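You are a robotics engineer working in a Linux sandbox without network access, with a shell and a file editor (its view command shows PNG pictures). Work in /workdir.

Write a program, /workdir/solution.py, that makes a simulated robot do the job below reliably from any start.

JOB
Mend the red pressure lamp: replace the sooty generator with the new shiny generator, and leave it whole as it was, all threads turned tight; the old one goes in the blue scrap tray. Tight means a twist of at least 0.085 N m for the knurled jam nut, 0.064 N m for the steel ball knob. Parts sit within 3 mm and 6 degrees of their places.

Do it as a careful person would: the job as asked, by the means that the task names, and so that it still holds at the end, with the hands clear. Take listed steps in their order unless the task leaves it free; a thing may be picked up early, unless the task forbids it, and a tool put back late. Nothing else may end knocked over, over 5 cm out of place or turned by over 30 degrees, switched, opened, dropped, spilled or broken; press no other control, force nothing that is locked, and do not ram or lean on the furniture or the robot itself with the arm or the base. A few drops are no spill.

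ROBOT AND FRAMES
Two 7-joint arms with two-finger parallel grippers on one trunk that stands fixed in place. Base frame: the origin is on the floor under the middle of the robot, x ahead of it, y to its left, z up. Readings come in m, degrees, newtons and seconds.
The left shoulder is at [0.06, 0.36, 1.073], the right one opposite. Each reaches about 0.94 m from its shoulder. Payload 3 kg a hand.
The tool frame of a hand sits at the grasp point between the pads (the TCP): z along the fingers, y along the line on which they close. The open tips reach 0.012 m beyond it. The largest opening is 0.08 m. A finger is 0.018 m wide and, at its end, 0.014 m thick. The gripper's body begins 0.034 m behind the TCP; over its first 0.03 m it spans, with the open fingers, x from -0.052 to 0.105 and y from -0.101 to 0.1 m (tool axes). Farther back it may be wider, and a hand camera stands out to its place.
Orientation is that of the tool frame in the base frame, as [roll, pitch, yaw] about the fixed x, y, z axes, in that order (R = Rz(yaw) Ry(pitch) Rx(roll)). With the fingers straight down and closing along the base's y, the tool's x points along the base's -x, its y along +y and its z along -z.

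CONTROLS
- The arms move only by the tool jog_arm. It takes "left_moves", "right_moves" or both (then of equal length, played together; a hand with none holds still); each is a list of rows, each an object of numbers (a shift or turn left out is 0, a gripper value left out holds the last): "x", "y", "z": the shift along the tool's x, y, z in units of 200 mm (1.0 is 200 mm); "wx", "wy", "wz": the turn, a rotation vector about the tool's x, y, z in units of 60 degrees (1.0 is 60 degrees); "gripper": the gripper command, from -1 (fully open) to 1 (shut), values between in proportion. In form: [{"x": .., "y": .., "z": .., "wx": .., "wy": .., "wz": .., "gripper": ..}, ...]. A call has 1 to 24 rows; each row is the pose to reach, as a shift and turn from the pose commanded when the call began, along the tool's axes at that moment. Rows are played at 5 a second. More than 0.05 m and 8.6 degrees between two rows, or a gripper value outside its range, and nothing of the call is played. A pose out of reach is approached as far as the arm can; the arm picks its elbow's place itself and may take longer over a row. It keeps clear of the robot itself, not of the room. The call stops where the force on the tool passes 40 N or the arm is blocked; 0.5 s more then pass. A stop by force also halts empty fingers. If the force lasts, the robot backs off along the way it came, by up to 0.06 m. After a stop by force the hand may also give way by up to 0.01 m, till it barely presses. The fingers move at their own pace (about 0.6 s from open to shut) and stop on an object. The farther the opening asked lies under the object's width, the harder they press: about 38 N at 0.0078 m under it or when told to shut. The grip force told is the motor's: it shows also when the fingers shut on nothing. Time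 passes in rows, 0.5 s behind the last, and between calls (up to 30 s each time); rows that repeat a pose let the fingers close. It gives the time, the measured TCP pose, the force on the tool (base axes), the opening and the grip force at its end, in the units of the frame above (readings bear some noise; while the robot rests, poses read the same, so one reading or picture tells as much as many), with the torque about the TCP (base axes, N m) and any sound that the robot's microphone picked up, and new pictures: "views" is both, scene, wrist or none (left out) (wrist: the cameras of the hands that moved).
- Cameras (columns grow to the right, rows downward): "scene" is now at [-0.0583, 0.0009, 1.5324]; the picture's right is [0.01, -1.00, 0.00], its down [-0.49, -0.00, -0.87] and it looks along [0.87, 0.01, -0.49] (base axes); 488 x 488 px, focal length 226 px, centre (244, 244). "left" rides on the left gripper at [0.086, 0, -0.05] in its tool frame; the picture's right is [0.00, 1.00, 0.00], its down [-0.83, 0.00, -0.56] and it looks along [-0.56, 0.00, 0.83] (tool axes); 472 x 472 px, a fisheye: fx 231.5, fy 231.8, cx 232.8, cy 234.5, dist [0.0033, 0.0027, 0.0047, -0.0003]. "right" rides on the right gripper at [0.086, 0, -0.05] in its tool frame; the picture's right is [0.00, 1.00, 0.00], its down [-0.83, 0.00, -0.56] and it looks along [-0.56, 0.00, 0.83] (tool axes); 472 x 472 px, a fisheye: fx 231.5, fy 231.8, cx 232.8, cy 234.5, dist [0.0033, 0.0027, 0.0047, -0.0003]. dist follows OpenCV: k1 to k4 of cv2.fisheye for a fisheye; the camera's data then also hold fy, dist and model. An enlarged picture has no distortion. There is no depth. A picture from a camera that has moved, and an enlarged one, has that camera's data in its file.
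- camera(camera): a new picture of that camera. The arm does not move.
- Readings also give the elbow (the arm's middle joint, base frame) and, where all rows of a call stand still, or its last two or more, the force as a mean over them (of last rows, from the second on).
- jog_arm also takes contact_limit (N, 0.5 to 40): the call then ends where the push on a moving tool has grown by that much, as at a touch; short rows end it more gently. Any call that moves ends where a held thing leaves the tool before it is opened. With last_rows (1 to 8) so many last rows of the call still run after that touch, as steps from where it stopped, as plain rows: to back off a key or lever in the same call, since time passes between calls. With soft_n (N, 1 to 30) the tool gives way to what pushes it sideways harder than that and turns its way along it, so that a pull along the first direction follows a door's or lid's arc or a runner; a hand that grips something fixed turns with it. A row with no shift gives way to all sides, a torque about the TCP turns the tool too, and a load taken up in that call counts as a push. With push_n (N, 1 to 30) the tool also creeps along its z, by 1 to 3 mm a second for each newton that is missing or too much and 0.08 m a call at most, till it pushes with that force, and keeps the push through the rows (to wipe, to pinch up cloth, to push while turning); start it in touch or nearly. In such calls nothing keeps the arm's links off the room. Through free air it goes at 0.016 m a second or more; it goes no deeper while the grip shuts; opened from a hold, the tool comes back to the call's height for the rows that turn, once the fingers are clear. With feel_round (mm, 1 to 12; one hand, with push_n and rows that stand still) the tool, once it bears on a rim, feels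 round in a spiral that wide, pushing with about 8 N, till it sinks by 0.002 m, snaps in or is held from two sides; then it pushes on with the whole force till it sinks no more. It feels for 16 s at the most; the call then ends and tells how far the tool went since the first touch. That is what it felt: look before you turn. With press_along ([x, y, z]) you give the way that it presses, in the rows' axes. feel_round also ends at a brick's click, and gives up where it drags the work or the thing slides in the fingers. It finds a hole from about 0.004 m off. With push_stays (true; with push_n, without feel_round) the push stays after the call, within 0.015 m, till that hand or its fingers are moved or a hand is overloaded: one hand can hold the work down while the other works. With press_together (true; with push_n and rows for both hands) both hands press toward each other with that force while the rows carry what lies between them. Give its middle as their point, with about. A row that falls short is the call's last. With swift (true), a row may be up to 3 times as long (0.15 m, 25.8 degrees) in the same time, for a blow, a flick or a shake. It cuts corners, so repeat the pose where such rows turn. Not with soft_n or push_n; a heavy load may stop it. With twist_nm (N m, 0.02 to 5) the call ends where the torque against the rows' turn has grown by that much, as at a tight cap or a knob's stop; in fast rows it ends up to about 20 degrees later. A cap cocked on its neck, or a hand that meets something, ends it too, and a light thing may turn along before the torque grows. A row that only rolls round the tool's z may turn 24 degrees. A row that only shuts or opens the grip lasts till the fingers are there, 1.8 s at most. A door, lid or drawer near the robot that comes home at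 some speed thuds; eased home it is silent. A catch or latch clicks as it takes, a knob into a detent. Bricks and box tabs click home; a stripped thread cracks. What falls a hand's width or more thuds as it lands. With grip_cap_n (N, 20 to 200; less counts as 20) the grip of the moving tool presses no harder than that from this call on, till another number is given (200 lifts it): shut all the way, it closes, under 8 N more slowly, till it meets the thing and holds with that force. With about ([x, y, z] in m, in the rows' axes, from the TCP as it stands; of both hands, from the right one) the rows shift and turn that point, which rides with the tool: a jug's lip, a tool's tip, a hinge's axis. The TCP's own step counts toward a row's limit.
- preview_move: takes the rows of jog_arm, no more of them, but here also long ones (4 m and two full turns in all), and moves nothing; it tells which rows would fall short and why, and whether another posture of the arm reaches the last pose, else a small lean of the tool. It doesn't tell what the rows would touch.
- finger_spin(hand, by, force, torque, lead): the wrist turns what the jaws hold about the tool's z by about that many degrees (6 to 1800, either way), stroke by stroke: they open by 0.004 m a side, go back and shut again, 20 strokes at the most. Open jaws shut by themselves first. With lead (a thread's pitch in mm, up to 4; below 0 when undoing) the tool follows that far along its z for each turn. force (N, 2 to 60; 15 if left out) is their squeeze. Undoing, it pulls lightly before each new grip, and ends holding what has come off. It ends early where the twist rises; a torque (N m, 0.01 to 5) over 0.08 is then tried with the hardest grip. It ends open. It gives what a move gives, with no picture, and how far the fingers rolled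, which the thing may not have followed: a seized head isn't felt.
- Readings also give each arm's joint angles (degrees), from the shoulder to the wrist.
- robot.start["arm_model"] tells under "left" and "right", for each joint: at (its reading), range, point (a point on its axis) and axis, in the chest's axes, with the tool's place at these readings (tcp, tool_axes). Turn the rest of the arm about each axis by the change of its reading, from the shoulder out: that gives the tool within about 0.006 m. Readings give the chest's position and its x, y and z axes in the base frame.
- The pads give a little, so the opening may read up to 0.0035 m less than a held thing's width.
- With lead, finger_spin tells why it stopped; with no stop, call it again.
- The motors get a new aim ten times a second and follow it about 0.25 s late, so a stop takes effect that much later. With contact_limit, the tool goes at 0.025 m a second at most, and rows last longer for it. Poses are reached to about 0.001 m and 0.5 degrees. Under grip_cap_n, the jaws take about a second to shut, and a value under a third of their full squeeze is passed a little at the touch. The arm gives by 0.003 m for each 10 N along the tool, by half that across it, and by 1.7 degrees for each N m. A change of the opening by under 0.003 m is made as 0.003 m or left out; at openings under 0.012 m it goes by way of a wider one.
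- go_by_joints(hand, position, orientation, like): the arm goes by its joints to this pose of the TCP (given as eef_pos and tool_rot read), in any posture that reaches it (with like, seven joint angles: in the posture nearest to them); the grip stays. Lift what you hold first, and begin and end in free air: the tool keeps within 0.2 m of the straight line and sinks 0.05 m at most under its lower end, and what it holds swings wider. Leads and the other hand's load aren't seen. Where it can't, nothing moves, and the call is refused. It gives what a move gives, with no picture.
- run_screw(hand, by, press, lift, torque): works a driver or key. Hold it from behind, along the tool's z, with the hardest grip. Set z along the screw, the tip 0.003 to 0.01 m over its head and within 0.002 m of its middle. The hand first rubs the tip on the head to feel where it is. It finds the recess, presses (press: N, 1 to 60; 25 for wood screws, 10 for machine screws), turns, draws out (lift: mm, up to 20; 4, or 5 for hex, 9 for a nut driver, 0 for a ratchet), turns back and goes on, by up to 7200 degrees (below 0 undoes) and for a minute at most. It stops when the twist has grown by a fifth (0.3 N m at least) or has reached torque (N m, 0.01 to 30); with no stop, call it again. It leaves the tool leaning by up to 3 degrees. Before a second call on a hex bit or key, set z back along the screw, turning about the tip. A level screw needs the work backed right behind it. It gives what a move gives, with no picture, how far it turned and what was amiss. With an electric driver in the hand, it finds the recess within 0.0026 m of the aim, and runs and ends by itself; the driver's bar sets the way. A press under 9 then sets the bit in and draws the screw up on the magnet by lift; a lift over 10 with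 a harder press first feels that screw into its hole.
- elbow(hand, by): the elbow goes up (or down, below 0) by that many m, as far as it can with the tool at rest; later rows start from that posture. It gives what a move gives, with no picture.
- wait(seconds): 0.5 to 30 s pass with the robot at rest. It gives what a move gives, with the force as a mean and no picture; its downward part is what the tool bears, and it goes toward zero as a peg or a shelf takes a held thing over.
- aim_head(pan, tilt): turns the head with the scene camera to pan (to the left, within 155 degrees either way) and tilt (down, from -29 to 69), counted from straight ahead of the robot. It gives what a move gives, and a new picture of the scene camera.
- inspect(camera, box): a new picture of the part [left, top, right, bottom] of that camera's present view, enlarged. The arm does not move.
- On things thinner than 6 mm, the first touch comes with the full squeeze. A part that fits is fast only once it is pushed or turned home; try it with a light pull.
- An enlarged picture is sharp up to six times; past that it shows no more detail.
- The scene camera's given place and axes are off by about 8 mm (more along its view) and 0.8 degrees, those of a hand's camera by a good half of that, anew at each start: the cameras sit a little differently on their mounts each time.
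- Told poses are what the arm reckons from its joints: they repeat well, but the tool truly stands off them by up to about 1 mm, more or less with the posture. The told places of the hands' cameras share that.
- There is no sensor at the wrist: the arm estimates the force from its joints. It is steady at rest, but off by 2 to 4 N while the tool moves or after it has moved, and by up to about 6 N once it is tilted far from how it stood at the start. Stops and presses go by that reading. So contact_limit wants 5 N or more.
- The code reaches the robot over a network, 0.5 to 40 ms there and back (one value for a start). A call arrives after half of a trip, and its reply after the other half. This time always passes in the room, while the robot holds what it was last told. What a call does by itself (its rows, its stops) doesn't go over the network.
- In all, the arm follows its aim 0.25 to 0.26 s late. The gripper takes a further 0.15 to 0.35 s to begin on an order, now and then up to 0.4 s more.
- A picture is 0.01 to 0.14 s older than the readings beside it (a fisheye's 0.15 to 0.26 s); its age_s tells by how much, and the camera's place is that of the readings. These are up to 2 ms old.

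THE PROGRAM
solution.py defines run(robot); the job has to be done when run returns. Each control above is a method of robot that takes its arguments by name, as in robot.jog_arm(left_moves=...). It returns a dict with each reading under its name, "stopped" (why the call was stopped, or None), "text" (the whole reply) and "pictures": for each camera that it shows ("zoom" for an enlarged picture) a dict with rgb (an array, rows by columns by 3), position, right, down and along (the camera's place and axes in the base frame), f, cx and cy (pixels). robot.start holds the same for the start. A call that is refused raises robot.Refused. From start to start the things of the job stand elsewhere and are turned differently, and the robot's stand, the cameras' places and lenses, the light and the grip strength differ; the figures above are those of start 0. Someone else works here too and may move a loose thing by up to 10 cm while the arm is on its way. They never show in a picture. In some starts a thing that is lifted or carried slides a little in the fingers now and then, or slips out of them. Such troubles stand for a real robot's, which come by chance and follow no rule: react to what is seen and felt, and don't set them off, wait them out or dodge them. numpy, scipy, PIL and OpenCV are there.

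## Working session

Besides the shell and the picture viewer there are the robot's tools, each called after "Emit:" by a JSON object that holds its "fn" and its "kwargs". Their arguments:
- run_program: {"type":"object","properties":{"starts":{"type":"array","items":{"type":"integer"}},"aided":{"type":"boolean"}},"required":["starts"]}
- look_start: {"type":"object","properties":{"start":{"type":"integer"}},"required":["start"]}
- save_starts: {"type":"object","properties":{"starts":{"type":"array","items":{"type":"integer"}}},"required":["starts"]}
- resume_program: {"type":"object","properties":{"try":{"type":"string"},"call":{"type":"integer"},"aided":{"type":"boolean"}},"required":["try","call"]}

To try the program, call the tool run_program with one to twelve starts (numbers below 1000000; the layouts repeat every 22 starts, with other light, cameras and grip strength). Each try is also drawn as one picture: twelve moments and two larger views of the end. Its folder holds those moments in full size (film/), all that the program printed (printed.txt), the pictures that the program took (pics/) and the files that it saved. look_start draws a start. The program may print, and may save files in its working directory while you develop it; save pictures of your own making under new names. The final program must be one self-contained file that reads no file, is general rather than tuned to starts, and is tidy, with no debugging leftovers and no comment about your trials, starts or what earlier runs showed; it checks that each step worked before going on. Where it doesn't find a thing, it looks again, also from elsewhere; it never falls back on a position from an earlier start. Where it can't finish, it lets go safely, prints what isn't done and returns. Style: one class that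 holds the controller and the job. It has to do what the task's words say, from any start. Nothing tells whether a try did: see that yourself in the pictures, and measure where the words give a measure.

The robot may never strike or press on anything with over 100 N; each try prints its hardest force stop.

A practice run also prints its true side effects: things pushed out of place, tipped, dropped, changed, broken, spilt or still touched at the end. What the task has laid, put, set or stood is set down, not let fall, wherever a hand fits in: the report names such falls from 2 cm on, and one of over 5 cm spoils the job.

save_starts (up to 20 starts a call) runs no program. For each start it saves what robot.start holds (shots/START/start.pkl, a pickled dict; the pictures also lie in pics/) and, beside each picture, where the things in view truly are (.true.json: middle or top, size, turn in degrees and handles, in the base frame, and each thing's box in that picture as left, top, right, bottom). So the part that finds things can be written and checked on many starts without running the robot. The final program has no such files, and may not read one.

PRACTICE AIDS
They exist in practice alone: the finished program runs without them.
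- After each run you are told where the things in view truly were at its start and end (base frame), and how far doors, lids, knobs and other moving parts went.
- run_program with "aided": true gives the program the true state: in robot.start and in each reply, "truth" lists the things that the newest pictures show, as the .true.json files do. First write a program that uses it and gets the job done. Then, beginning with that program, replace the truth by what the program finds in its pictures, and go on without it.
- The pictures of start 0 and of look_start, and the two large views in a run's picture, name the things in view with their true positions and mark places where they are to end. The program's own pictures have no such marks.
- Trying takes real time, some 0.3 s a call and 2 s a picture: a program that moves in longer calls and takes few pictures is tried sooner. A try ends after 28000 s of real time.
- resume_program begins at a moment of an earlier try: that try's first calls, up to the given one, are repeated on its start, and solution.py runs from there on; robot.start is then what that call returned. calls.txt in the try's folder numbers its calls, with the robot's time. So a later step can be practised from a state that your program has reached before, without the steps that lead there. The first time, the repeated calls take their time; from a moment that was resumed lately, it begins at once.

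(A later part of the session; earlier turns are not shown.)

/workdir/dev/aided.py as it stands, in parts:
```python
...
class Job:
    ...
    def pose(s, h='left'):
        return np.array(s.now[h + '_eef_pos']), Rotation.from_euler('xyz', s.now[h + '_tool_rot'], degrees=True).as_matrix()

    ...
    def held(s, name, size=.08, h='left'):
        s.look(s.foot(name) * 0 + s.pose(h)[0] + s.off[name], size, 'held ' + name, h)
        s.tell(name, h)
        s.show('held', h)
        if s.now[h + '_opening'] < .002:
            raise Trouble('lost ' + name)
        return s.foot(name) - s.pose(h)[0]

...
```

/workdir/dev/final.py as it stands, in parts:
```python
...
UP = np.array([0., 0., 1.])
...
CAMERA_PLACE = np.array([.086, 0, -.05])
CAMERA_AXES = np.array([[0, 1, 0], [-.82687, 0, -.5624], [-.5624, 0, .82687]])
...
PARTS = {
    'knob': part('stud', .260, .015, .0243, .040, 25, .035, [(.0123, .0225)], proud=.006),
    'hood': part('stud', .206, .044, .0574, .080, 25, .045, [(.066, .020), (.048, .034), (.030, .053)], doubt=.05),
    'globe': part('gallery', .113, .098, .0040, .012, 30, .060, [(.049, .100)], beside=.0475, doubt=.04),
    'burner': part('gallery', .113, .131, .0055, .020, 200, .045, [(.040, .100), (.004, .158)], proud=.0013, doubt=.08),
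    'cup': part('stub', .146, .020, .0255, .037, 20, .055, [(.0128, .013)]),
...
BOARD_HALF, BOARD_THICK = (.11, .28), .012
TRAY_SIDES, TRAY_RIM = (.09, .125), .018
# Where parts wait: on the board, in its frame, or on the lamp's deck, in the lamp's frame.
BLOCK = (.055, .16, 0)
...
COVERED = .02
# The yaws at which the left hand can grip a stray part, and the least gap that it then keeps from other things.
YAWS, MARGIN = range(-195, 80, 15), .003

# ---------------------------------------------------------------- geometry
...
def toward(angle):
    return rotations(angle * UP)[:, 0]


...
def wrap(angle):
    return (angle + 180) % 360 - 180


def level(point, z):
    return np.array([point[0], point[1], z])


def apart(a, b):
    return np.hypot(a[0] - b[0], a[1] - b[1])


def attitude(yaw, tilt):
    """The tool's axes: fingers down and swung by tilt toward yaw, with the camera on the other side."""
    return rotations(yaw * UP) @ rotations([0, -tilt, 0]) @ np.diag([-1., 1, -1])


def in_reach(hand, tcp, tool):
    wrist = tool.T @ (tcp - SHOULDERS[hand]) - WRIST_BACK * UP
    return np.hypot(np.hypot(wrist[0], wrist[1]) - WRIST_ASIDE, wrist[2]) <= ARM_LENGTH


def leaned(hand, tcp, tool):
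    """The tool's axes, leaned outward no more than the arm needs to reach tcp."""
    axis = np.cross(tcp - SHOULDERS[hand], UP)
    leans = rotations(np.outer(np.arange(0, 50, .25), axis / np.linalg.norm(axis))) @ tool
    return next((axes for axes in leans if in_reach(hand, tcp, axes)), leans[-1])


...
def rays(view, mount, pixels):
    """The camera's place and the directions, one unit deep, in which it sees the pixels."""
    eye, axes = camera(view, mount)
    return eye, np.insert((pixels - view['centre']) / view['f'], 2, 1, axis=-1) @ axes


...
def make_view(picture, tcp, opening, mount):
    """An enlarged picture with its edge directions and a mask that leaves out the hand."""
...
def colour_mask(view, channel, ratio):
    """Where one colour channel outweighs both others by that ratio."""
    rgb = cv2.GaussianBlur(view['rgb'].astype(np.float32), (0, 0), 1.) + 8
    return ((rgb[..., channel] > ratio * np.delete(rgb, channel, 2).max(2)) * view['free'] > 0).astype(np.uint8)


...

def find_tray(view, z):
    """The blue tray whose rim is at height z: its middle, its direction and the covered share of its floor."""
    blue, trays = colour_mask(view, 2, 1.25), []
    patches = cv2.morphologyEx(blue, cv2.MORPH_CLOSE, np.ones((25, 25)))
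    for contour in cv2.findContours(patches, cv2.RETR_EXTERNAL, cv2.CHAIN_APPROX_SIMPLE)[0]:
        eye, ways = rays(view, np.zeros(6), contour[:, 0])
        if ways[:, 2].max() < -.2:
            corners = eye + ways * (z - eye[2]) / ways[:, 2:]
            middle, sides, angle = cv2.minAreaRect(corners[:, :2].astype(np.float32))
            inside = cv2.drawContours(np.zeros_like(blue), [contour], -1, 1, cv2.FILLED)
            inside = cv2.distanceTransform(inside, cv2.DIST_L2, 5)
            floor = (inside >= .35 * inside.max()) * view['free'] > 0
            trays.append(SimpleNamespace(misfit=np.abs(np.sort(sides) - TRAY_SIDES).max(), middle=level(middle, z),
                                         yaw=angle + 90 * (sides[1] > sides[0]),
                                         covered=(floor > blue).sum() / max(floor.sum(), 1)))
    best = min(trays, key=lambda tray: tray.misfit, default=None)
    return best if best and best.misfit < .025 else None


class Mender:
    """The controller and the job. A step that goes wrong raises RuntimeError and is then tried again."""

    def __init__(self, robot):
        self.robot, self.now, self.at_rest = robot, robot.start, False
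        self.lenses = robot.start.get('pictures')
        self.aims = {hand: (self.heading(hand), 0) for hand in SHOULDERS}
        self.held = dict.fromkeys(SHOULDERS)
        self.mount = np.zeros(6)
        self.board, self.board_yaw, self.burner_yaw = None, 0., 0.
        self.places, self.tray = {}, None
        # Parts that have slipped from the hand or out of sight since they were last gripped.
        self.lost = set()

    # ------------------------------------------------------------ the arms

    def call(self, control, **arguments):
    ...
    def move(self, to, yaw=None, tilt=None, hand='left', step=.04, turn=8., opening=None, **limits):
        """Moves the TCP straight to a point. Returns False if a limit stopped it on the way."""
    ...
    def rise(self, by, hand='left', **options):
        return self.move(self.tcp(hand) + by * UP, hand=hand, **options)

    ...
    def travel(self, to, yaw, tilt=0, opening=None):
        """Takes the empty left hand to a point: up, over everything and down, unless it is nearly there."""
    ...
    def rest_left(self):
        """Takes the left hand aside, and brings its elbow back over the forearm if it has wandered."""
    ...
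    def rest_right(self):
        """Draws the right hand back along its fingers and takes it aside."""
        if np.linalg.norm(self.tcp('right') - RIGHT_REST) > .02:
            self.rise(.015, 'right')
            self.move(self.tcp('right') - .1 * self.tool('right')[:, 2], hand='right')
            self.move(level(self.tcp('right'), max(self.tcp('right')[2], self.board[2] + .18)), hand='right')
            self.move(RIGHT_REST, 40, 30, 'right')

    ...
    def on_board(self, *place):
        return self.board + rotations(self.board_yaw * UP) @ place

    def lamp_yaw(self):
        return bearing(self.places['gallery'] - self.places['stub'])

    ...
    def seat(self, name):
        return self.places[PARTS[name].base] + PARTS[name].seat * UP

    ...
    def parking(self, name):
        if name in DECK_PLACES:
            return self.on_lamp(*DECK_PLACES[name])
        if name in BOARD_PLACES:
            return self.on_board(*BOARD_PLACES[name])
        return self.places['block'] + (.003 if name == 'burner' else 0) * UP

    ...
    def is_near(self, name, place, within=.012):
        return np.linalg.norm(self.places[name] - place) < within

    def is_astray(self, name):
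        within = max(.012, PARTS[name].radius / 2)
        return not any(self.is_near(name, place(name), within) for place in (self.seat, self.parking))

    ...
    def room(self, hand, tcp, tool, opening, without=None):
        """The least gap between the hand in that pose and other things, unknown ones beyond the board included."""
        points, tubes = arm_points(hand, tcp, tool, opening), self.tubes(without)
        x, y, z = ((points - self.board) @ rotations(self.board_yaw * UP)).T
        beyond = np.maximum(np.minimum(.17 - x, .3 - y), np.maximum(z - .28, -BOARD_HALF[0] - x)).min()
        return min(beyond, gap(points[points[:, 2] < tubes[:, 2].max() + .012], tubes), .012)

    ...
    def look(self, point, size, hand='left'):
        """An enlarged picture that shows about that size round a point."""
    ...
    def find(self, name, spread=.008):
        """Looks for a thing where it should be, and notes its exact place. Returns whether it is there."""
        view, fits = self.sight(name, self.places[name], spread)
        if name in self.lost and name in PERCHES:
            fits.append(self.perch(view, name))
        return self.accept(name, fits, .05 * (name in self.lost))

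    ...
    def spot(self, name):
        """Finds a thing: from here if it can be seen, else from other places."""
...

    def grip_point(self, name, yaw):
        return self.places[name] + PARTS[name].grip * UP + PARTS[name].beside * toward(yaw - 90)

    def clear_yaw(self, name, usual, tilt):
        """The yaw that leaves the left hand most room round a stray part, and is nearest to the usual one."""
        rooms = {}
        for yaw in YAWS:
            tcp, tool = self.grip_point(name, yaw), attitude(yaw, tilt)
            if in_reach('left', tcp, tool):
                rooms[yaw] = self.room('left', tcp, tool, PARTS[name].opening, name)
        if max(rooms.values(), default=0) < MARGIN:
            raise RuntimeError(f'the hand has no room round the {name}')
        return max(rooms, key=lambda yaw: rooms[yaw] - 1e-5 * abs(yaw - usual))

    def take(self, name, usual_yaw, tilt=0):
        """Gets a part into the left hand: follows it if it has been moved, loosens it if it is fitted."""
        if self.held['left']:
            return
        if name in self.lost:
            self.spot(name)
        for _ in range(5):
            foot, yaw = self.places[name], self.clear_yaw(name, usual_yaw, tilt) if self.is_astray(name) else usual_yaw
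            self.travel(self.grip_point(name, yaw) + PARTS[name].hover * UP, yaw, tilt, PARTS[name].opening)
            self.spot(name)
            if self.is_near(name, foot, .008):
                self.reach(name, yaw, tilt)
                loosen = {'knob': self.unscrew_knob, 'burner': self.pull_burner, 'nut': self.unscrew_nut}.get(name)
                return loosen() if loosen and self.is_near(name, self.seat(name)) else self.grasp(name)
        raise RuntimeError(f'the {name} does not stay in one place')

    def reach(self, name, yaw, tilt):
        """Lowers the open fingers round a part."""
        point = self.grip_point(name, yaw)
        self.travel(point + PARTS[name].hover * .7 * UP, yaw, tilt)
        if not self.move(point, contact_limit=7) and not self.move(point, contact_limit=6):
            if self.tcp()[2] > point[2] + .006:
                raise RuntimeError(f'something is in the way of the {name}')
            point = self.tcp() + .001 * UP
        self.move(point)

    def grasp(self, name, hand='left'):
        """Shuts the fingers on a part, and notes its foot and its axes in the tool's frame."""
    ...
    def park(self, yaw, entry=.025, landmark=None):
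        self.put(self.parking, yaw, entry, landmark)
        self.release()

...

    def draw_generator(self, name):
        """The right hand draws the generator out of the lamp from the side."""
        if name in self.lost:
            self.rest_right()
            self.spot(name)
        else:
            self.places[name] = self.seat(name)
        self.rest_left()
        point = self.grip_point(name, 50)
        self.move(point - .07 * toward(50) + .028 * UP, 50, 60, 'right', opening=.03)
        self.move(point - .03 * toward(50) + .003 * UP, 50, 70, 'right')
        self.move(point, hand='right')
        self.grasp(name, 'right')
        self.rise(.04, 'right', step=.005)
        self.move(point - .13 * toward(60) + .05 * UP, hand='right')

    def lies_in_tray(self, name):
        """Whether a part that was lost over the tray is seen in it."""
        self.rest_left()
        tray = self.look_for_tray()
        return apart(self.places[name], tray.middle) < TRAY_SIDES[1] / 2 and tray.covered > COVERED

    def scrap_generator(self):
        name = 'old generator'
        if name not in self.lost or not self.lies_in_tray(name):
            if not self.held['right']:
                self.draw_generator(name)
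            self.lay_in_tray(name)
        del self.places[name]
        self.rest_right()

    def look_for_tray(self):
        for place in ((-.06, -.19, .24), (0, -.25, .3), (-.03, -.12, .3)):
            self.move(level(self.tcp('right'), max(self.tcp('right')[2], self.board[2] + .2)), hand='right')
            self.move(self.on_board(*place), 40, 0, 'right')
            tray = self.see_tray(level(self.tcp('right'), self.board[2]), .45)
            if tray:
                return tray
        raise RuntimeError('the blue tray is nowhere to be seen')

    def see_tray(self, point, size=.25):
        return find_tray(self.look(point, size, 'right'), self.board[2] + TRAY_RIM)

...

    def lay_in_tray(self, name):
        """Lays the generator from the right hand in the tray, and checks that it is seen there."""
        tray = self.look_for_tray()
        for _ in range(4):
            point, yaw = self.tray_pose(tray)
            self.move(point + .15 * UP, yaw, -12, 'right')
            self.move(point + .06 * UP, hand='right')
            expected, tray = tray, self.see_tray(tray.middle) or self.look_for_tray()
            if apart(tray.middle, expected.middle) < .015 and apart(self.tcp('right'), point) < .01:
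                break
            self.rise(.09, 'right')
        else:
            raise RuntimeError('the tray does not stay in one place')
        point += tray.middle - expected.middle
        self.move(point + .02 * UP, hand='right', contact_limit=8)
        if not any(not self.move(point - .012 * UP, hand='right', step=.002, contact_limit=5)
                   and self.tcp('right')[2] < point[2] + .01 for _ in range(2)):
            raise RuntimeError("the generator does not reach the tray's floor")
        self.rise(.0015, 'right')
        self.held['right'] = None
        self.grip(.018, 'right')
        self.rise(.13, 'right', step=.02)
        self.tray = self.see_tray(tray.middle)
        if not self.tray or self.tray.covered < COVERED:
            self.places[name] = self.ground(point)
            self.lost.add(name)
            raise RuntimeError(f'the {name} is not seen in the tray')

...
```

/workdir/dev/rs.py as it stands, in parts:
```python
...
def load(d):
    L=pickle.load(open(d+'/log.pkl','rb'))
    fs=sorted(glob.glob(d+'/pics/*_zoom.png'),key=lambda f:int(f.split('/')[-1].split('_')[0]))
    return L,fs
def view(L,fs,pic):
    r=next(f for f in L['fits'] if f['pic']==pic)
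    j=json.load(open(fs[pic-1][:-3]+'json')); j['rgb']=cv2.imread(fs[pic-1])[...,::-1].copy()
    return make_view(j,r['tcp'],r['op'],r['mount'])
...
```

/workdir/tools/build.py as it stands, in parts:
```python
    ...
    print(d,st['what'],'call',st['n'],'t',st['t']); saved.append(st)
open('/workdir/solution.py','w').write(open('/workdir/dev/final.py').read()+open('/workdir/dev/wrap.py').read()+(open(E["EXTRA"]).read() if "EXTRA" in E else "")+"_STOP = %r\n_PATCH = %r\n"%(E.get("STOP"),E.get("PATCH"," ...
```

```bash
cd /workdir; python3 - <<'E'
s=open('dev/final.py').read()
def rep(a,b):
    global s
    assert s.count(a)==1,a
    s=s.replace(a,b)
def between(a,b,new):
    global s
    i=s.index(a); j=s.index(b,i)
    s=s[:i]+new+s[j:]

between("def find_tray(view, z):","class Mender:",'''def find_patch(view, mask, z, sides, slack):
    """The patch of a mask that is most like a rectangle with those sides at height z, or None if none is like it."""
    patches = []
    for contour in cv2.findContours(mask, cv2.RETR_EXTERNAL, cv2.CHAIN_APPROX_SIMPLE)[0]:
        eye, ways = rays(view, np.zeros(6), contour[:, 0])
        if ways[:, 2].max() < -.2:
            corners = eye + ways * (z - eye[2]) / ways[:, 2:]
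            middle, size, angle = cv2.minAreaRect(corners[:, :2].astype(np.float32))
            patches.append(SimpleNamespace(misfit=np.abs(np.sort(size) - sides).max(), middle=level(middle, z),
                                           yaw=angle + 90 * (size[1] > size[0]), contour=contour))
    return min((patch for patch in patches if patch.misfit < slack), key=lambda patch: patch.misfit, default=None)


def find_tray(view, z):
    """The blue tray whose rim is at height z, with the covered share of its floor, or None."""
    blue = colour_mask(view, 2, 1.25)
    tray = find_patch(view, cv2.morphologyEx(blue, cv2.MORPH_CLOSE, np.ones((25, 25))), z, TRAY_SIDES, .025)
    if tray:
        inside = cv2.drawContours(np.zeros_like(blue), [tray.contour], -1, 1, cv2.FILLED)
        inside = cv2.distanceTransform(inside, cv2.DIST_L2, 5)
        floor = (inside >= .35 * inside.max()) * view['free'] > 0
        tray.covered = (floor > blue).sum() / max(floor.sum(), 1)
    return tray


def find_rod(view, z):
    """The sooty generator where it lies at height z, dark on a lighter ground, or None."""
    light = cv2.GaussianBlur(view['rgb'].max(2).astype(np.float32), (0, 0), 1.)
    ground = cv2.morphologyEx(light, cv2.MORPH_CLOSE, np.ones((int(view['f'] / 12),) * 2))
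    return find_patch(view, ((light < .6 * ground) * view['free'] > 0).astype(np.uint8), z, ROD_SIDES, .009)


''')
rep("TRAY_SIDES, TRAY_RIM = (.09, .125), .018\n","TRAY_SIDES, TRAY_RIM, ROD_SIDES = (.09, .125), .018, (.011, .082)\n")
rep('''# The yaws at which the left hand can grip a stray part, and the least gap that it then keeps from other things.
YAWS, MARGIN = range(-195, 80, 15), .003
''','''# The yaws and tilts at which the left hand can grip a stray part, and the least gap that it keeps from other things.
YAWS, TILTS, MARGIN = range(-195, 80, 15), (0, 20, -25, -45), .003
# The range of yaw in which the right hand can work from above.
RIGHT_YAWS = (-150, 125)
''')

between("    def grip_point(self, name, yaw):","    def reach(self, name, yaw, tilt):",'''    def grip_point(self, name, yaw):
        return self.places[name] + PARTS[name].grip * UP + PARTS[name].beside * toward(yaw - 90)

    def clear_yaw(self, name, foot, usual, tilt):
        """The yaw, near the usual one, that leaves the left hand most room round a part at foot, or None."""
        rooms = {}
        for yaw in YAWS:
            tcp, tool = self.grip_point(name, yaw) + foot - self.places[name], attitude(yaw, tilt)
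            if in_reach('left', tcp, tool):
                rooms[yaw] = self.room('left', tcp, tool, PARTS[name].opening, name)
        return max((yaw for yaw in rooms if rooms[yaw] >= MARGIN), default=None,
                   key=lambda yaw: rooms[yaw] - 1e-5 * abs(yaw - usual))

    def choose_grip(self, name, usual_yaw, usual_tilt):
        """The yaw and tilt at which to grip a part and, if that tilt is not the usual one, the yaw to park it at."""
        if not self.is_astray(name):
            return usual_yaw, usual_tilt, None
        for tilt in (usual_tilt, *TILTS):
            yaw = self.clear_yaw(name, self.places[name], usual_yaw, tilt)
            if yaw is not None:
                park_yaw = None if tilt == usual_tilt else self.clear_yaw(name, self.parking(name), yaw, tilt)
                if tilt == usual_tilt or park_yaw is not None:
                    return yaw, tilt, park_yaw
        raise RuntimeError(f'the hand has no room round the {name}')

    def take(self, name, yaw, tilt=0):
        """Gets a part into the left hand. One that can't be gripped at that tilt is first brought back to its place."""
        for _ in range(3):
            if not self.held['left']:
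                self.pick(name, yaw, tilt)
            if self.park_yaw is None:
                return
            self.park(self.park_yaw)
        raise RuntimeError(f'the {name} does not stay at its place')

    def pick(self, name, usual_yaw, usual_tilt):
        """Grips a part: follows it if it has been moved, loosens it if it is fitted."""
        if name in self.lost:
            self.spot(name)
        for _ in range(5):
            foot, (yaw, tilt, self.park_yaw) = self.places[name], self.choose_grip(name, usual_yaw, usual_tilt)
            self.travel(self.grip_point(name, yaw) + PARTS[name].hover * UP, yaw, tilt, PARTS[name].opening)
            self.spot(name)
            if self.is_near(name, foot, .008):
                self.reach(name, yaw, tilt)
                loosen = {'knob': self.unscrew_knob, 'burner': self.pull_burner, 'nut': self.unscrew_nut}.get(name)
                return loosen() if loosen and self.is_near(name, self.seat(name)) else self.grasp(name)
        raise RuntimeError(f'the {name} does not stay in one place')

''')
rep('''        self.lost = set()
''','''        self.lost = set()
        # The yaw at which to park the part in the left hand before it can be gripped properly, or None.
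        self.park_yaw = None
''')

between("    def draw_generator(self, name):","    def lay_in_tray(self, name):",'''    def draw_generator(self, name):
        """The right hand draws the generator out of the lamp from the side."""
        self.places[name] = self.seat(name)
        self.rest_left()
        point = self.grip_point(name, 50)
        self.move(point - .07 * toward(50) + .028 * UP, 50, 60, 'right', opening=.03)
        self.move(point - .03 * toward(50) + .003 * UP, 50, 70, 'right')
        self.move(point, hand='right')
        self.grasp(name, 'right')
        self.rise(.04, 'right', step=.005)
        self.move(point - .13 * toward(60) + .05 * UP, hand='right')

    def see(self, finder, point, size=.25):
        """What a finder makes of the right hand's picture of a point."""
        return finder(self.look(point, size, 'right'), self.board[2] + (TRAY_RIM if finder is find_tray else .003))

    def look_round(self, finder):
        """What a finder first makes of the right hand's pictures from some places over the board, or None."""
        for place in ((-.06, -.19, .24), (0, -.25, .3), (-.03, -.12, .3)):
            self.move(level(self.tcp('right'), max(self.tcp('right')[2], self.board[2] + .2)), hand='right')
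            self.move(self.on_board(*place), 40, 0, 'right')
            found = self.see(finder, level(self.tcp('right'), self.board[2]), .45)
            if found:
                return found
        return None

    def look_for_tray(self):
        self.tray = self.look_round(find_tray)
        if not self.tray:
            raise RuntimeError('the blue tray is nowhere to be seen')
        return self.tray

    def rod_pose(self, name, rod):
        """TCP and yaw at which the right hand has most room to grip the lying generator from above."""
        poses = [(level(rod.middle + along * toward(yaw), self.board[2] + .013), yaw)
                 for yaw in (wrap(rod.yaw), wrap(rod.yaw + 180)) if RIGHT_YAWS[0] < yaw < RIGHT_YAWS[1]
                 for along in (0, .011, -.011, .022, -.022, .033, -.033)]
        rooms = [self.room('right', point, leaned('right', point, attitude(yaw, 0)), .02, name) - 1e-5 * abs(yaw - 30)
                 - .1 * apart(point, rod.middle) for point, yaw in poses]
        if max(rooms) < -MARGIN:
            raise RuntimeError(f'the hand has no room round the {name}')
        return poses[np.argmax(rooms)]

    def pick_up_generator(self, name, rod):
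        """The right hand takes the generator from where it lies on the board."""
        point, yaw = self.rod_pose(name, rod)
        self.move(level(point, self.board[2] + .2), yaw, 0, 'right', opening=.02)
        self.move(point + .1 * UP, hand='right')
        expected, rod = rod, self.see(find_rod, rod.middle, .15)
        if not rod or apart(rod.middle, expected.middle) > .015:
            raise RuntimeError(f'the {name} does not stay in one place')
        point += rod.middle - expected.middle
        self.move(point + .01 * UP, hand='right', contact_limit=8)
        self.move(point - .005 * UP, hand='right', step=.002, contact_limit=5)
        if self.tcp('right')[2] > point[2] + .004:
            raise RuntimeError(f'something is in the way of the {name}')
        self.move(level(point, max(point[2], self.tcp('right')[2])), hand='right')
        self.places[name] = rod.middle - ROD_SIDES[1] / 2 * toward(yaw)
        self.grasp(name, 'right')
        self.rise(.03, 'right', step=.005)

    def recover_generator(self, name):
        """Gets the generator that has been lost back into the right hand, unless it is seen in the tray."""
        self.rest_left()
        tray, rod = self.look_for_tray(), self.look_round(find_rod)
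        if rod and apart(rod.middle, tray.middle) > TRAY_SIDES[0] / 2:
            return self.pick_up_generator(name, rod)
        if not rod:
            self.rest_right()
            self.places[name] = self.seat(name)
            self.travel(self.seat(name) + .14 * UP, self.lamp_yaw())
            if not self.find(name):
                raise RuntimeError(f'the {name} is neither in the lamp nor seen on the board')
            self.draw_generator(name)

    def scrap_generator(self):
        name = 'old generator'
        if not self.held['right']:
            (self.recover_generator if name in self.lost else self.draw_generator)(name)
        if self.held['right']:
            self.lay_in_tray(name)
        del self.places[name]
        self.rest_right()

    def tray_pose(self, tray):
        """TCP and yaw at which the right hand has most room to lay the generator along the tray's middle."""
        yaws = [30 + wrap(2 * (tray.yaw - 30)) / 2 + turn for turn in (0, 15, -15, 30, -30, -180, -165, -195)]
        along = np.linalg.norm(self.held['right'].foot) - ROD_SIDES[1] / 2
        poses = [(tray.middle + (along + shift) * toward(yaw), yaw, 2e-5 * abs(yaw - yaws[0]) + .1 * abs(shift))
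                 for yaw in yaws if yaw > RIGHT_YAWS[0] for shift in (0, -.008, .008)]
        return max(poses, key=lambda pose: self.room('right', pose[0], attitude(pose[1], -12), .02) - pose[2])[:2]

''')
s=s.replace("self.see_tray(tray.middle)","self.see(find_tray, tray.middle)")
open('dev/final.py','w').write(s)
E
cd dev; cat > rod1.py <<'E'
from rs import *
def pv(f):
    j=json.load(open(f[:-3]+'json')); j['rgb']=cv2.imread(f)[...,::-1].copy()
    tool=Rotation.from_matrix(np.array([j[a] for a in ('right','down','along')]).T@CAMERA_AXES).as_matrix()
    return make_view(j,np.array(j['position'])-tool@CAMERA_PLACE,.03,np.zeros(6))
for run in sys.argv[1:]:
    for f in sorted(glob.glob(f'/workdir/runs/{run}/pics/*_zoom.png')):
        v=pv(f); r=find_rod(v,.835)
        if r: print(run,f[-12:-9],'tcp',np.round(v['tcp'],2),'f %.0f'%v['f'],np.round(r.middle[:2],3),round(r.yaw),round(r.misfit*1000,1))
E
OMP_NUM_THREADS=1 python3 rod1.py 058_start54 058_start63 058_start50 058_start49 043_start16
```

```text
058_start54 004 tcp [0.55 0.15 1.3 ] f 110 [ 0.863 -0.766] 90 5.7
058_start54 005 tcp [0.55 0.15 1.3 ] f 589 [ 1.224 -0.033] 109 3.9
058_start54 007 tcp [0.55 0.15 1.3 ] f 1056 [0.641 0.159] 91 6.4
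058_start54 011 tcp [0.71 0.16 1.3 ] f 376 [ 0.864 -0.127] 90 6.7
058_start54 026 tcp [0.71 0.16 1.14] f 400 [ 0.984 -0.117] 90 8.5
058_start54 029 tcp [0.66 0.16 1.16] f 523 [0.761 0.018] 1 4.4
058_start54 036 tcp [0.65 0.13 1.2 ] f 531 [0.759 0.018] 0 4.8
058_start54 082 tcp [0.7  0.16 1.17] f 211 [1.523 0.025] 179 0.6
058_start54 094 tcp [0.66 0.38 0.92] f 369 [0.705 0.232] 163 8.3
058_start54 099 tcp [0.7  0.16 1.12] f 510 [0.758 0.016] 6 3.5
058_start54 114 tcp [0.67 0.2  1.22] f 202 [0.761 0.02 ] 180 6.4
058_start54 132 tcp [0.7  0.16 1.12] f 503 [0.758 0.016] 6 3.6
058_start54 150 tcp [0.7  0.16 1.1 ] f 336 [0.757 0.016] 5 1.1
058_start54 156 tcp [0.76 0.32 1.02] f 335 [1.477 0.426] 6 4.8
058_start54 185 tcp [0.73 0.16 0.99] f 559 [1.169 0.257] 180 6.1
058_start54 306 tcp [0.68 0.16 1.07] f 495 [0.661 0.198] 49 7.2
058_start54 339 tcp [ 0.64 -0.03  1.07] f 208 [0.772 0.017] 1 1.6
058_start54 350 tcp [ 0.51 -0.09  1.13] f 360 [0.765 0.013] 180 0.8
058_start54 352 tcp [ 0.51 -0.09  1.13] f 1243 [ 0.639 -0.025] 40 0.8
058_start54 354 tcp [ 0.51 -0.09  1.13] f 215 [0.2 0.6] 119 6.4
058_start54 358 tcp [ 0.51 -0.09  1.13] f 272 [0.67  0.475] 178 7.7
058_start54 359 tcp [ 0.51 -0.09  1.13] f 295 [0.921 0.438] 92 7.2
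058_start54 360 tcp [ 0.51 -0.09  1.13] f 294 [0.921 0.438] 92 7.4
058_start54 362 tcp [ 0.51 -0.09  1.13] f 426 [0.827 0.244] 76 8.0
058_start54 363 tcp [ 0.51 -0.09  1.13] f 591 [0.679 0.324] 25 5.8
058_start54 364 tcp [ 0.51 -0.09  1.13] f 591 [0.679 0.324] 25 5.8
058_start54 365 tcp [ 0.51 -0.09  1.13] f 503 [0.586 0.341] 91 7.4
058_start54 370 tcp [ 0.58 -0.18  1.13] f 995 [ 0.64  -0.026] 39 0.8
058_start54 371 tcp [ 0.58 -0.18  1.13] f 333 [0.765 0.014] 1 0.7
058_start54 375 tcp [ 0.58 -0.18  1.13] f 400 [0.766 0.014] 1 1.2
058_start54 377 tcp [ 0.58 -0.18  1.13] f 634 [0.66  0.109] 141 8.6
058_start54 378 tcp [ 0.58 -0.18  1.13] f 569 [0.66  0.109] 142 8.5
058_start54 379 tcp [ 0.58 -0.18  1.13] f 486 [ 0.64  -0.026] 40 1.6
058_start54 380 tcp [ 0.58 -0.18  1.13] f 572 [0.765 0.012] 179 4.0
058_start54 395 tcp [ 0.64 -0.03  1.07] f 208 [ 0.641 -0.027] 40 1.9
058_start54 406 tcp [ 0.64 -0.14  1.13] f 1275 [ 0.758 -0.107] 179 7.1
058_start54 407 tcp [ 0.64 -0.14  1.13] f 418 [ 0.64  -0.025] 40 3.1
058_start54 408 tcp [ 0.64 -0.14  1.13] f 1278 [ 0.758 -0.107] 179 7.5
058_start54 409 tcp [ 0.64 -0.14  1.13] f 1204 [ 0.758 -0.107] 179 7.5
058_start54 410 tcp [ 0.64 -0.14  1.13] f 1180 [ 0.758 -0.107] 180 7.8
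058_start54 411 tcp [ 0.64 -0.14  1.13] f 230 [0.653 0.48 ] 4 5.9
058_start54 415 tcp [ 0.64 -0.14  1.13] f 260 [0.653 0.476] 177 5.6
058_start54 416 tcp [ 0.64 -0.14  1.13] f 322 [0.938 0.637] 175 8.0
058_start54 417 tcp [ 0.64 -0.14  1.13] f 319 [0.613 0.689] 82 6.4
058_start54 418 tcp [ 0.64 -0.14  1.13] f 321 [0.613 0.69 ] 80 6.3
058_start54 419 tcp [ 0.64 -0.14  1.13] f 266 [0.654 0.474] 177 8.7
058_start54 420 tcp [ 0.64 -0.14  1.13] f 294 [0.738 0.21 ] 23 3.9
058_start54 422 tcp [ 0.64 -0.14  1.13] f 519 [0.746 0.215] 29 8.2
058_start63 004 tcp [0.55 0.15 1.3 ] f 110 [1.623 0.146] 172 7.0
058_start63 005 tcp [0.55 0.15 1.3 ] f 666 [0.972 0.306] 10 1.3
058_start63 007 tcp [0.55 0.15 1.3 ] f 1124 [ 0.798 -0.031] 6 5.2
058_start63 011 tcp [0.76 0.11 1.3 ] f 370 [ 0.806 -0.031] 6 2.3
058_start63 022 tcp [0.74 0.11 1.15] f 446 [ 1.318 -0.169] 138 4.7
058_start63 026 tcp [0.76 0.11 1.14] f 401 [ 0.913 -0.174] 90 6.5
058_start63 030 tcp [0.71 0.11 1.16] f 521 [ 0.812 -0.031] 2 3.3
058_start63 033 tcp [0.73 0.08 1.17] f 539 [0.641 0.229] 89 3.6
058_start63 037 tcp [0.7  0.08 1.2 ] f 531 [ 0.771 -0.079] 84 2.4
058_start63 057 tcp [0.76 0.11 1.14] f 490 [0.837 1.172] 77 5.3
058_start63 075 tcp [0.76 0.11 1.12] f 361 [ 1.188 -0.038] 142 1.8
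058_start63 083 tcp [0.76 0.11 1.17] f 213 [ 1.406 -0.64 ] 138 6.0
058_start63 088 tcp [0.71 0.33 0.9 ] f 213 [0.934 0.298] 175 8.3
058_start63 095 tcp [0.71 0.33 0.92] f 364 [0.633 0.188] 72 3.6
058_start63 100 tcp [0.76 0.11 1.12] f 506 [1.162 0.309] 7 4.0
058_start63 115 tcp [0.72 0.15 1.22] f 200 [ 0.812 -0.028] 179 4.2
058_start63 152 tcp [0.76 0.11 1.1 ] f 332 [ 1.681 -0.074] 177 5.2
058_start63 157 tcp [0.81 0.27 1.01] f 334 [1.166 0.055] 150 5.9
058_start63 307 tcp [0.73 0.11 1.07] f 489 [0.71  0.154] 50 5.4
058_start63 332 tcp [ 0.69 -0.08  1.07] f 207 [0.697 0.583] 69 5.1
058_start63 336 tcp [ 0.81 -0.08  0.91] f 225 [ 0.804 -0.078] 106 7.1
058_start63 343 tcp [ 0.81 -0.08  0.98] f 330 [ 0.808 -0.093] 106 2.0
058_start63 360 tcp [ 0.69 -0.02  1.07] f 436 [0.699 0.561] 76 0.5
058_start63 365 tcp [0.73 0.11 1.04] f 1086 [0.761 0.133] 137 4.2
058_start63 387 tcp [0.76 0.08 1.07] f 490 [0.811 0.099] 70 4.5
058_start63 391 tcp [0.73 0.11 1.06] f 489 [0.709 0.153] 50 4.9
058_start63 465 tcp [0.73 0.11 0.97] f 278 [ 0.812 -0.031] 2 5.3
058_start63 470 tcp [0.73 0.11 0.97] f 250 [ 0.807 -0.087] 106 3.9
058_start63 474 tcp [0.73 0.11 0.97] f 270 [0.732 0.274] 20 5.8
058_start63 477 tcp [0.73 0.11 0.97] f 275 [ 0.812 -0.032] 2 6.4
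058_start63 485 tcp [0.73 0.11 0.97] f 262 [ 0.807 -0.086] 106 2.3
058_start63 488 tcp [0.73 0.11 0.97] f 276 [ 0.812 -0.031] 2 5.8
058_start63 491 tcp [0.73 0.11 0.97] f 278 [ 0.813 -0.032] 2 6.0
058_start63 497 tcp [0.73 0.11 0.97] f 253 [ 0.807 -0.087] 106 4.0
058_start63 501 tcp [0.73 0.11 0.97] f 272 [0.731 0.274] 19 5.3
058_start63 504 tcp [0.73 0.11 0.97] f 280 [ 0.812 -0.032] 2 5.1
058_start63 510 tcp [0.73 0.11 0.97] f 255 [ 0.807 -0.087] 106 4.0
058_start63 513 tcp [0.73 0.11 0.97] f 271 [ 0.811 -0.031] 2 5.9
058_start63 521 tcp [0.73 0.11 1.04] f 910 [0.685 0.112] 86 4.7
058_start63 522 tcp [0.73 0.11 1.04] f 496 [ 0.813 -0.03 ] 178 3.6
058_start63 537 tcp [0.78 0.1  1.07] f 554 [1.528 0.514] 28 7.1
058_start63 541 tcp [0.73 0.11 1.06] f 552 [0.864 0.089] 173 5.7
058_start63 542 tcp [0.73 0.11 1.06] f 563 [ 0.812 -0.032] 0 2.5
058_start63 568 tcp [0.75 0.11 1.1 ] f 337 [ 0.806 -0.09 ] 106 0.9
058_start63 569 tcp [0.75 0.11 1.1 ] f 597 [ 0.813 -0.032] 180 1.5
058_start63 591 tcp [0.79 0.31 1.22] f 201 [ 1.424 -0.538] 8 3.0
058_start63 609 tcp [0.71 0.33 0.92] f 362 [0.634 0.193] 71 5.9
058_start63 621 tcp [0.76 0.11 1.11] f 211 [ 0.992 -0.08 ] 14 8.3
058_start63 628 tcp [0.76 0.11 1.12] f 362 [ 1.169 -0.082] 136 2.3
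058_start63 655 tcp [0.58 0.19 1.15] f 1267 [0.711 0.16 ] 40 8.3
058_start63 656 tcp [0.58 0.19 1.15] f 1276 [0.71  0.159] 41 7.3
058_start63 662 tcp [0.58 0.19 1.15] f 1267 [0.711 0.16 ] 40 8.5
058_start63 663 tcp [0.58 0.19 1.15] f 1267 [0.711 0.16 ] 40 8.3
058_start50 004 tcp [0.55 0.15 1.3 ] f 110 [ 1.06  -1.357] 90 8.1
058_start50 005 tcp [0.55 0.15 1.3 ] f 496 [ 0.534 -0.165] 89 2.3
058_start50 011 tcp [0.65 0.06 1.3 ] f 370 [ 0.591 -0.101] 178 4.3
058_start50 018 tcp [0.65 0.06 1.16] f 326 [ 1.335 -0.514] 143 3.7
058_start50 026 tcp [0.65 0.06 1.15] f 401 [ 0.941 -0.237] 98 4.0
058_start50 041 tcp [0.65 0.06 1.14] f 662 [ 1.013 -0.12 ] 169 2.8
058_start50 057 tcp [0.65 0.06 1.14] f 439 [0.746 0.859] 77 7.5
058_start50 075 tcp [0.65 0.06 1.13] f 345 [ 0.72  -0.593] 102 6.7
058_start50 083 tcp [0.65 0.06 1.17] f 143 [1.079 0.183] 6 7.6
058_start50 100 tcp [0.65 0.06 1.12] f 487 [ 1.11  -0.181] 151 3.5
058_start50 151 tcp [0.65 0.06 1.1 ] f 309 [ 1.298 -0.42 ] 158 4.7
058_start50 182 tcp [0.63 0.06 1.07] f 503 [1.35  0.068] 0 5.4
058_start50 307 tcp [0.63 0.06 1.07] f 440 [0.605 0.091] 53 4.5
058_start50 332 tcp [ 0.59 -0.13  1.07] f 208 [0.584 0.544] 77 4.3
058_start50 343 tcp [ 0.58 -0.16  0.98] f 342 [ 0.586 -0.17 ] 116 1.2
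058_start50 351 tcp [ 0.59 -0.08  0.94] f 597 [ 0.62  -0.023] 63 4.0
058_start50 360 tcp [ 0.59 -0.08  1.07] f 406 [1.118 0.222] 43 9.0
058_start50 365 tcp [0.63 0.06 1.04] f 1056 [0.659 0.084] 141 4.0
058_start50 387 tcp [0.66 0.03 1.07] f 440 [ 0.673 -0.044] 71 7.0
058_start50 391 tcp [0.63 0.06 1.06] f 440 [0.605 0.092] 53 4.1
058_start50 465 tcp [0.63 0.06 0.97] f 253 [ 0.594 -0.105] 166 7.2
058_start50 470 tcp [0.63 0.06 0.97] f 170 [0.625 0.22 ] 17 8.3
058_start50 473 tcp [0.63 0.06 0.97] f 245 [0.621 0.221] 15 6.4
058_start50 486 tcp [0.63 0.06 0.97] f 245 [0.621 0.221] 16 6.5
058_start50 495 tcp [0.63 0.06 0.97] f 170 [0.625 0.22 ] 18 7.5
058_start50 498 tcp [0.63 0.06 0.97] f 246 [ 0.599 -0.109] 168 6.9
058_start50 507 tcp [0.63 0.06 0.97] f 171 [0.625 0.22 ] 17 8.7
058_start50 510 tcp [0.63 0.06 0.97] f 246 [0.621 0.221] 16 6.1
058_start50 545 tcp [0.63 0.06 1.06] f 510 [0.779 0.045] 174 2.1
058_start50 546 tcp [0.63 0.06 1.06] f 544 [0.776 0.043] 178 8.4
058_start50 567 tcp [0.71 0.22 1.1 ] f 308 [1.68  0.284] 2 6.8
058_start50 572 tcp [0.65 0.06 1.1 ] f 308 [1.103 0.214] 16 3.0
058_start50 595 tcp [0.68 0.26 1.22] f 202 [ 1.082 -0.606] 9 8.9
058_start50 607 tcp [0.62 0.09 1.06] f 204 [ 0.878 -0.381] 90 6.1
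058_start50 617 tcp [0.62 0.09 1.06] f 203 [ 0.878 -0.378] 90 6.4
058_start50 642 tcp [0.61 0.28 1.17] f 143 [1.471 0.48 ] 7 7.9
058_start50 646 tcp [0.65 0.05 1.11] f 143 [1.111 0.187] 2 4.1
058_start50 654 tcp [0.65 0.06 1.13] f 341 [ 0.589 -0.174] 113 2.5
058_start50 669 tcp [0.57 0.16 1.14] f 442 [ 1.005 -0.621] 113 6.5
058_start50 673 tcp [0.65 0.06 1.13] f 443 [1.689 0.062] 1 5.9
058_start49 004 tcp [0.55 0.15 1.3 ] f 110 [1.81  0.965] 25 3.0
058_start49 005 tcp [0.55 0.15 1.3 ] f 672 [ 1.455 -0.17 ] 167 6.2
058_start49 011 tcp [0.75 0.16 1.3 ] f 376 [ 0.916 -0.122] 91 5.2
058_start49 015 tcp [0.76 0.16 1.16] f 430 [1.088 0.299] 53 3.6
058_start49 018 tcp [0.75 0.16 1.15] f 327 [1.558 0.374] 144 2.6
058_start49 056 tcp [0.76 0.16 1.14] f 489 [0.807 0.56 ] 90 4.6
058_start49 067 tcp [0.6  0.21 1.15] f 1276 [0.749 0.192] 36 6.3
058_start49 076 tcp [0.6  0.21 1.15] f 451 [0.778 0.194] 29 5.3
058_start49 101 tcp [0.69 0.22 1.15] f 728 [ 0.726 -0.203] 101 7.6
058_start49 102 tcp [0.69 0.22 1.15] f 1250 [ 0.682 -0.088] 127 8.6
058_start49 107 tcp [0.69 0.22 1.15] f 1254 [0.648 0.091] 90 7.5
058_start49 109 tcp [0.69 0.22 1.15] f 211 [1.199 0.261] 173 3.5
058_start49 117 tcp [0.69 0.24 1.15] f 417 [ 0.673 -0.024] 43 2.4
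058_start49 118 tcp [0.69 0.24 1.15] f 713 [ 0.673 -0.024] 44 2.2
058_start49 119 tcp [0.69 0.24 1.15] f 743 [ 0.673 -0.025] 44 2.9
058_start49 120 tcp [0.69 0.24 1.15] f 668 [ 0.673 -0.025] 44 2.0
058_start49 121 tcp [0.69 0.24 1.15] f 518 [0.763 0.082] 127 8.3
058_start49 124 tcp [0.69 0.24 1.15] f 810 [ 0.673 -0.021] 41 4.6
058_start49 134 tcp [0.6  0.21 1.15] f 1280 [0.748 0.192] 36 5.8
058_start49 143 tcp [0.6  0.21 1.15] f 450 [0.778 0.194] 29 4.9
058_start49 168 tcp [0.69 0.22 1.15] f 728 [ 0.725 -0.205] 101 7.1
058_start49 170 tcp [0.69 0.22 1.15] f 1248 [ 0.682 -0.089] 126 8.9
058_start49 171 tcp [0.69 0.22 1.15] f 1276 [0.648 0.094] 90 7.0
058_start49 173 tcp [0.69 0.22 1.15] f 1168 [0.648 0.221] 90 7.7
058_start49 176 tcp [0.69 0.22 1.15] f 211 [1.199 0.26 ] 173 2.5
058_start49 184 tcp [0.69 0.24 1.15] f 418 [ 0.673 -0.023] 44 2.4
058_start49 185 tcp [0.69 0.24 1.15] f 698 [ 0.673 -0.024] 44 2.3
058_start49 186 tcp [0.69 0.24 1.15] f 716 [ 0.673 -0.024] 44 1.9
058_start49 187 tcp [0.69 0.24 1.15] f 666 [ 0.673 -0.024] 45 1.6
058_start49 188 tcp [0.69 0.24 1.15] f 515 [0.763 0.082] 128 8.1
058_start49 191 tcp [0.69 0.24 1.15] f 771 [ 0.673 -0.024] 44 2.6
058_start49 201 tcp [0.6  0.21 1.15] f 1275 [0.746 0.194] 31 6.3
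058_start49 205 tcp [0.6  0.21 1.15] f 982 [ 0.742 -0.025] 133 0.1
058_start49 210 tcp [0.6  0.21 1.15] f 445 [0.777 0.193] 29 4.7
058_start49 235 tcp [0.69 0.22 1.15] f 729 [ 0.728 -0.209] 97 7.6
058_start49 236 tcp [0.69 0.22 1.15] f 1250 [ 0.683 -0.09 ] 126 9.0
058_start49 238 tcp [0.69 0.22 1.15] f 1265 [0.646 0.091] 90 3.3
058_start49 240 tcp [0.69 0.22 1.15] f 1256 [0.647 0.088] 90 6.8
058_start49 241 tcp [0.69 0.22 1.15] f 1252 [0.648 0.089] 90 7.4
058_start49 242 tcp [0.69 0.22 1.15] f 1260 [0.647 0.087] 90 8.2
058_start49 243 tcp [0.69 0.22 1.15] f 210 [1.2  0.26] 173 5.3
058_start49 251 tcp [0.69 0.24 1.15] f 416 [ 0.673 -0.024] 44 2.0
058_start49 252 tcp [0.69 0.24 1.15] f 700 [ 0.673 -0.024] 44 2.3
058_start49 254 tcp [0.69 0.24 1.15] f 733 [ 0.673 -0.025] 44 2.5
058_start49 255 tcp [0.69 0.24 1.15] f 515 [0.765 0.08 ] 128 8.0
058_start49 256 tcp [0.69 0.24 1.15] f 806 [ 0.675 -0.02 ] 41 7.0
058_start49 257 tcp [0.69 0.24 1.15] f 797 [ 0.673 -0.023] 43 2.0
043_start16 004 tcp [0.55 0.15 1.3 ] f 110 [1.672 0.035] 176 3.9
043_start16 005 tcp [0.55 0.15 1.3 ] f 651 [1.317 0.058] 95 8.1
043_start16 011 tcp [0.75 0.06 1.3 ] f 350 [ 0.803 -0.09 ] 5 1.6
043_start16 015 tcp [0.75 0.06 1.17] f 428 [1.098 0.194] 54 3.6
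043_start16 018 tcp [0.76 0.06 1.16] f 324 [ 1.43  -0.518] 144 4.8
043_start16 029 tcp [0.7  0.06 1.17] f 520 [ 0.809 -0.086] 2 3.8
043_start16 033 tcp [0.72 0.03 1.18] f 535 [0.632 0.15 ] 89 6.7
043_start16 036 tcp [0.69 0.03 1.21] f 526 [ 0.812 -0.087] 0 4.6
043_start16 056 tcp [0.75 0.06 1.14] f 406 [0.824 0.684] 74 7.7
043_start16 074 tcp [0.76 0.06 1.13] f 326 [ 1.212 -0.042] 154 3.8
043_start16 082 tcp [0.75 0.06 1.17] f 143 [0.76  0.029] 50 5.9
043_start16 087 tcp [0.71 0.28 0.9 ] f 143 [0.933 0.156] 146 1.2
043_start16 099 tcp [0.76 0.06 1.13] f 510 [ 0.81  -0.092] 6 8.9
043_start16 114 tcp [0.73 0.09 1.22] f 197 [ 0.809 -0.088] 179 4.4
043_start16 118 tcp [0.79 0.26 0.97] f 197 [ 1.121 -0.066] 134 4.0
043_start16 150 tcp [0.76 0.06 1.1 ] f 347 [1.718 0.08 ] 1 4.0
043_start16 156 tcp [0.81 0.22 1.02] f 345 [1.363 0.116] 158 3.6
043_start16 164 tcp [0.81 0.22 1.01] f 496 [1.003 0.208] 178 8.6
043_start16 185 tcp [0.78 0.06 0.99] f 461 [0.968 0.334] 40 2.8
043_start16 298 tcp [0.73 0.06 0.98] f 169 [1.188 0.03 ] 133 6.7
043_start16 306 tcp [0.73 0.06 1.07] f 407 [0.829 0.026] 78 4.0
043_start16 341 tcp [ 0.57 -0.08  1.13] f 1278 [ 0.723 -0.029] 146 5.4
043_start16 343 tcp [ 0.57 -0.08  1.13] f 1122 [ 0.725 -0.03 ] 146 5.3
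043_start16 344 tcp [ 0.57 -0.08  1.13] f 1122 [ 0.725 -0.03 ] 146 5.3
043_start16 346 tcp [ 0.57 -0.08  1.13] f 340 [ 0.725 -0.029] 146 3.6
043_start16 347 tcp [ 0.57 -0.08  1.13] f 1122 [ 0.725 -0.03 ] 146 5.4
043_start16 348 tcp [ 0.57 -0.08  1.13] f 1137 [ 0.725 -0.03 ] 146 5.1
043_start16 350 tcp [ 0.57 -0.08  1.13] f 646 [0.737 0.232] 24 5.0
043_start16 353 tcp [ 0.57 -0.08  1.13] f 271 [0.982 0.352] 92 7.9
043_start16 365 tcp [ 0.69 -0.13  1.07] f 207 [0.783 0.156] 138 2.2
043_start16 378 tcp [ 0.7  -0.13  1.07] f 208 [ 0.819 -0.084] 1 5.6
043_start16 384 tcp [0.62 0.19 1.19] f 1302 [ 0.634 -0.045] 90 6.4
043_start16 385 tcp [0.62 0.19 1.19] f 1302 [ 0.634 -0.045] 90 6.4
043_start16 390 tcp [ 0.69 -0.13  1.07] f 209 [0.789 0.151] 143 1.8
```

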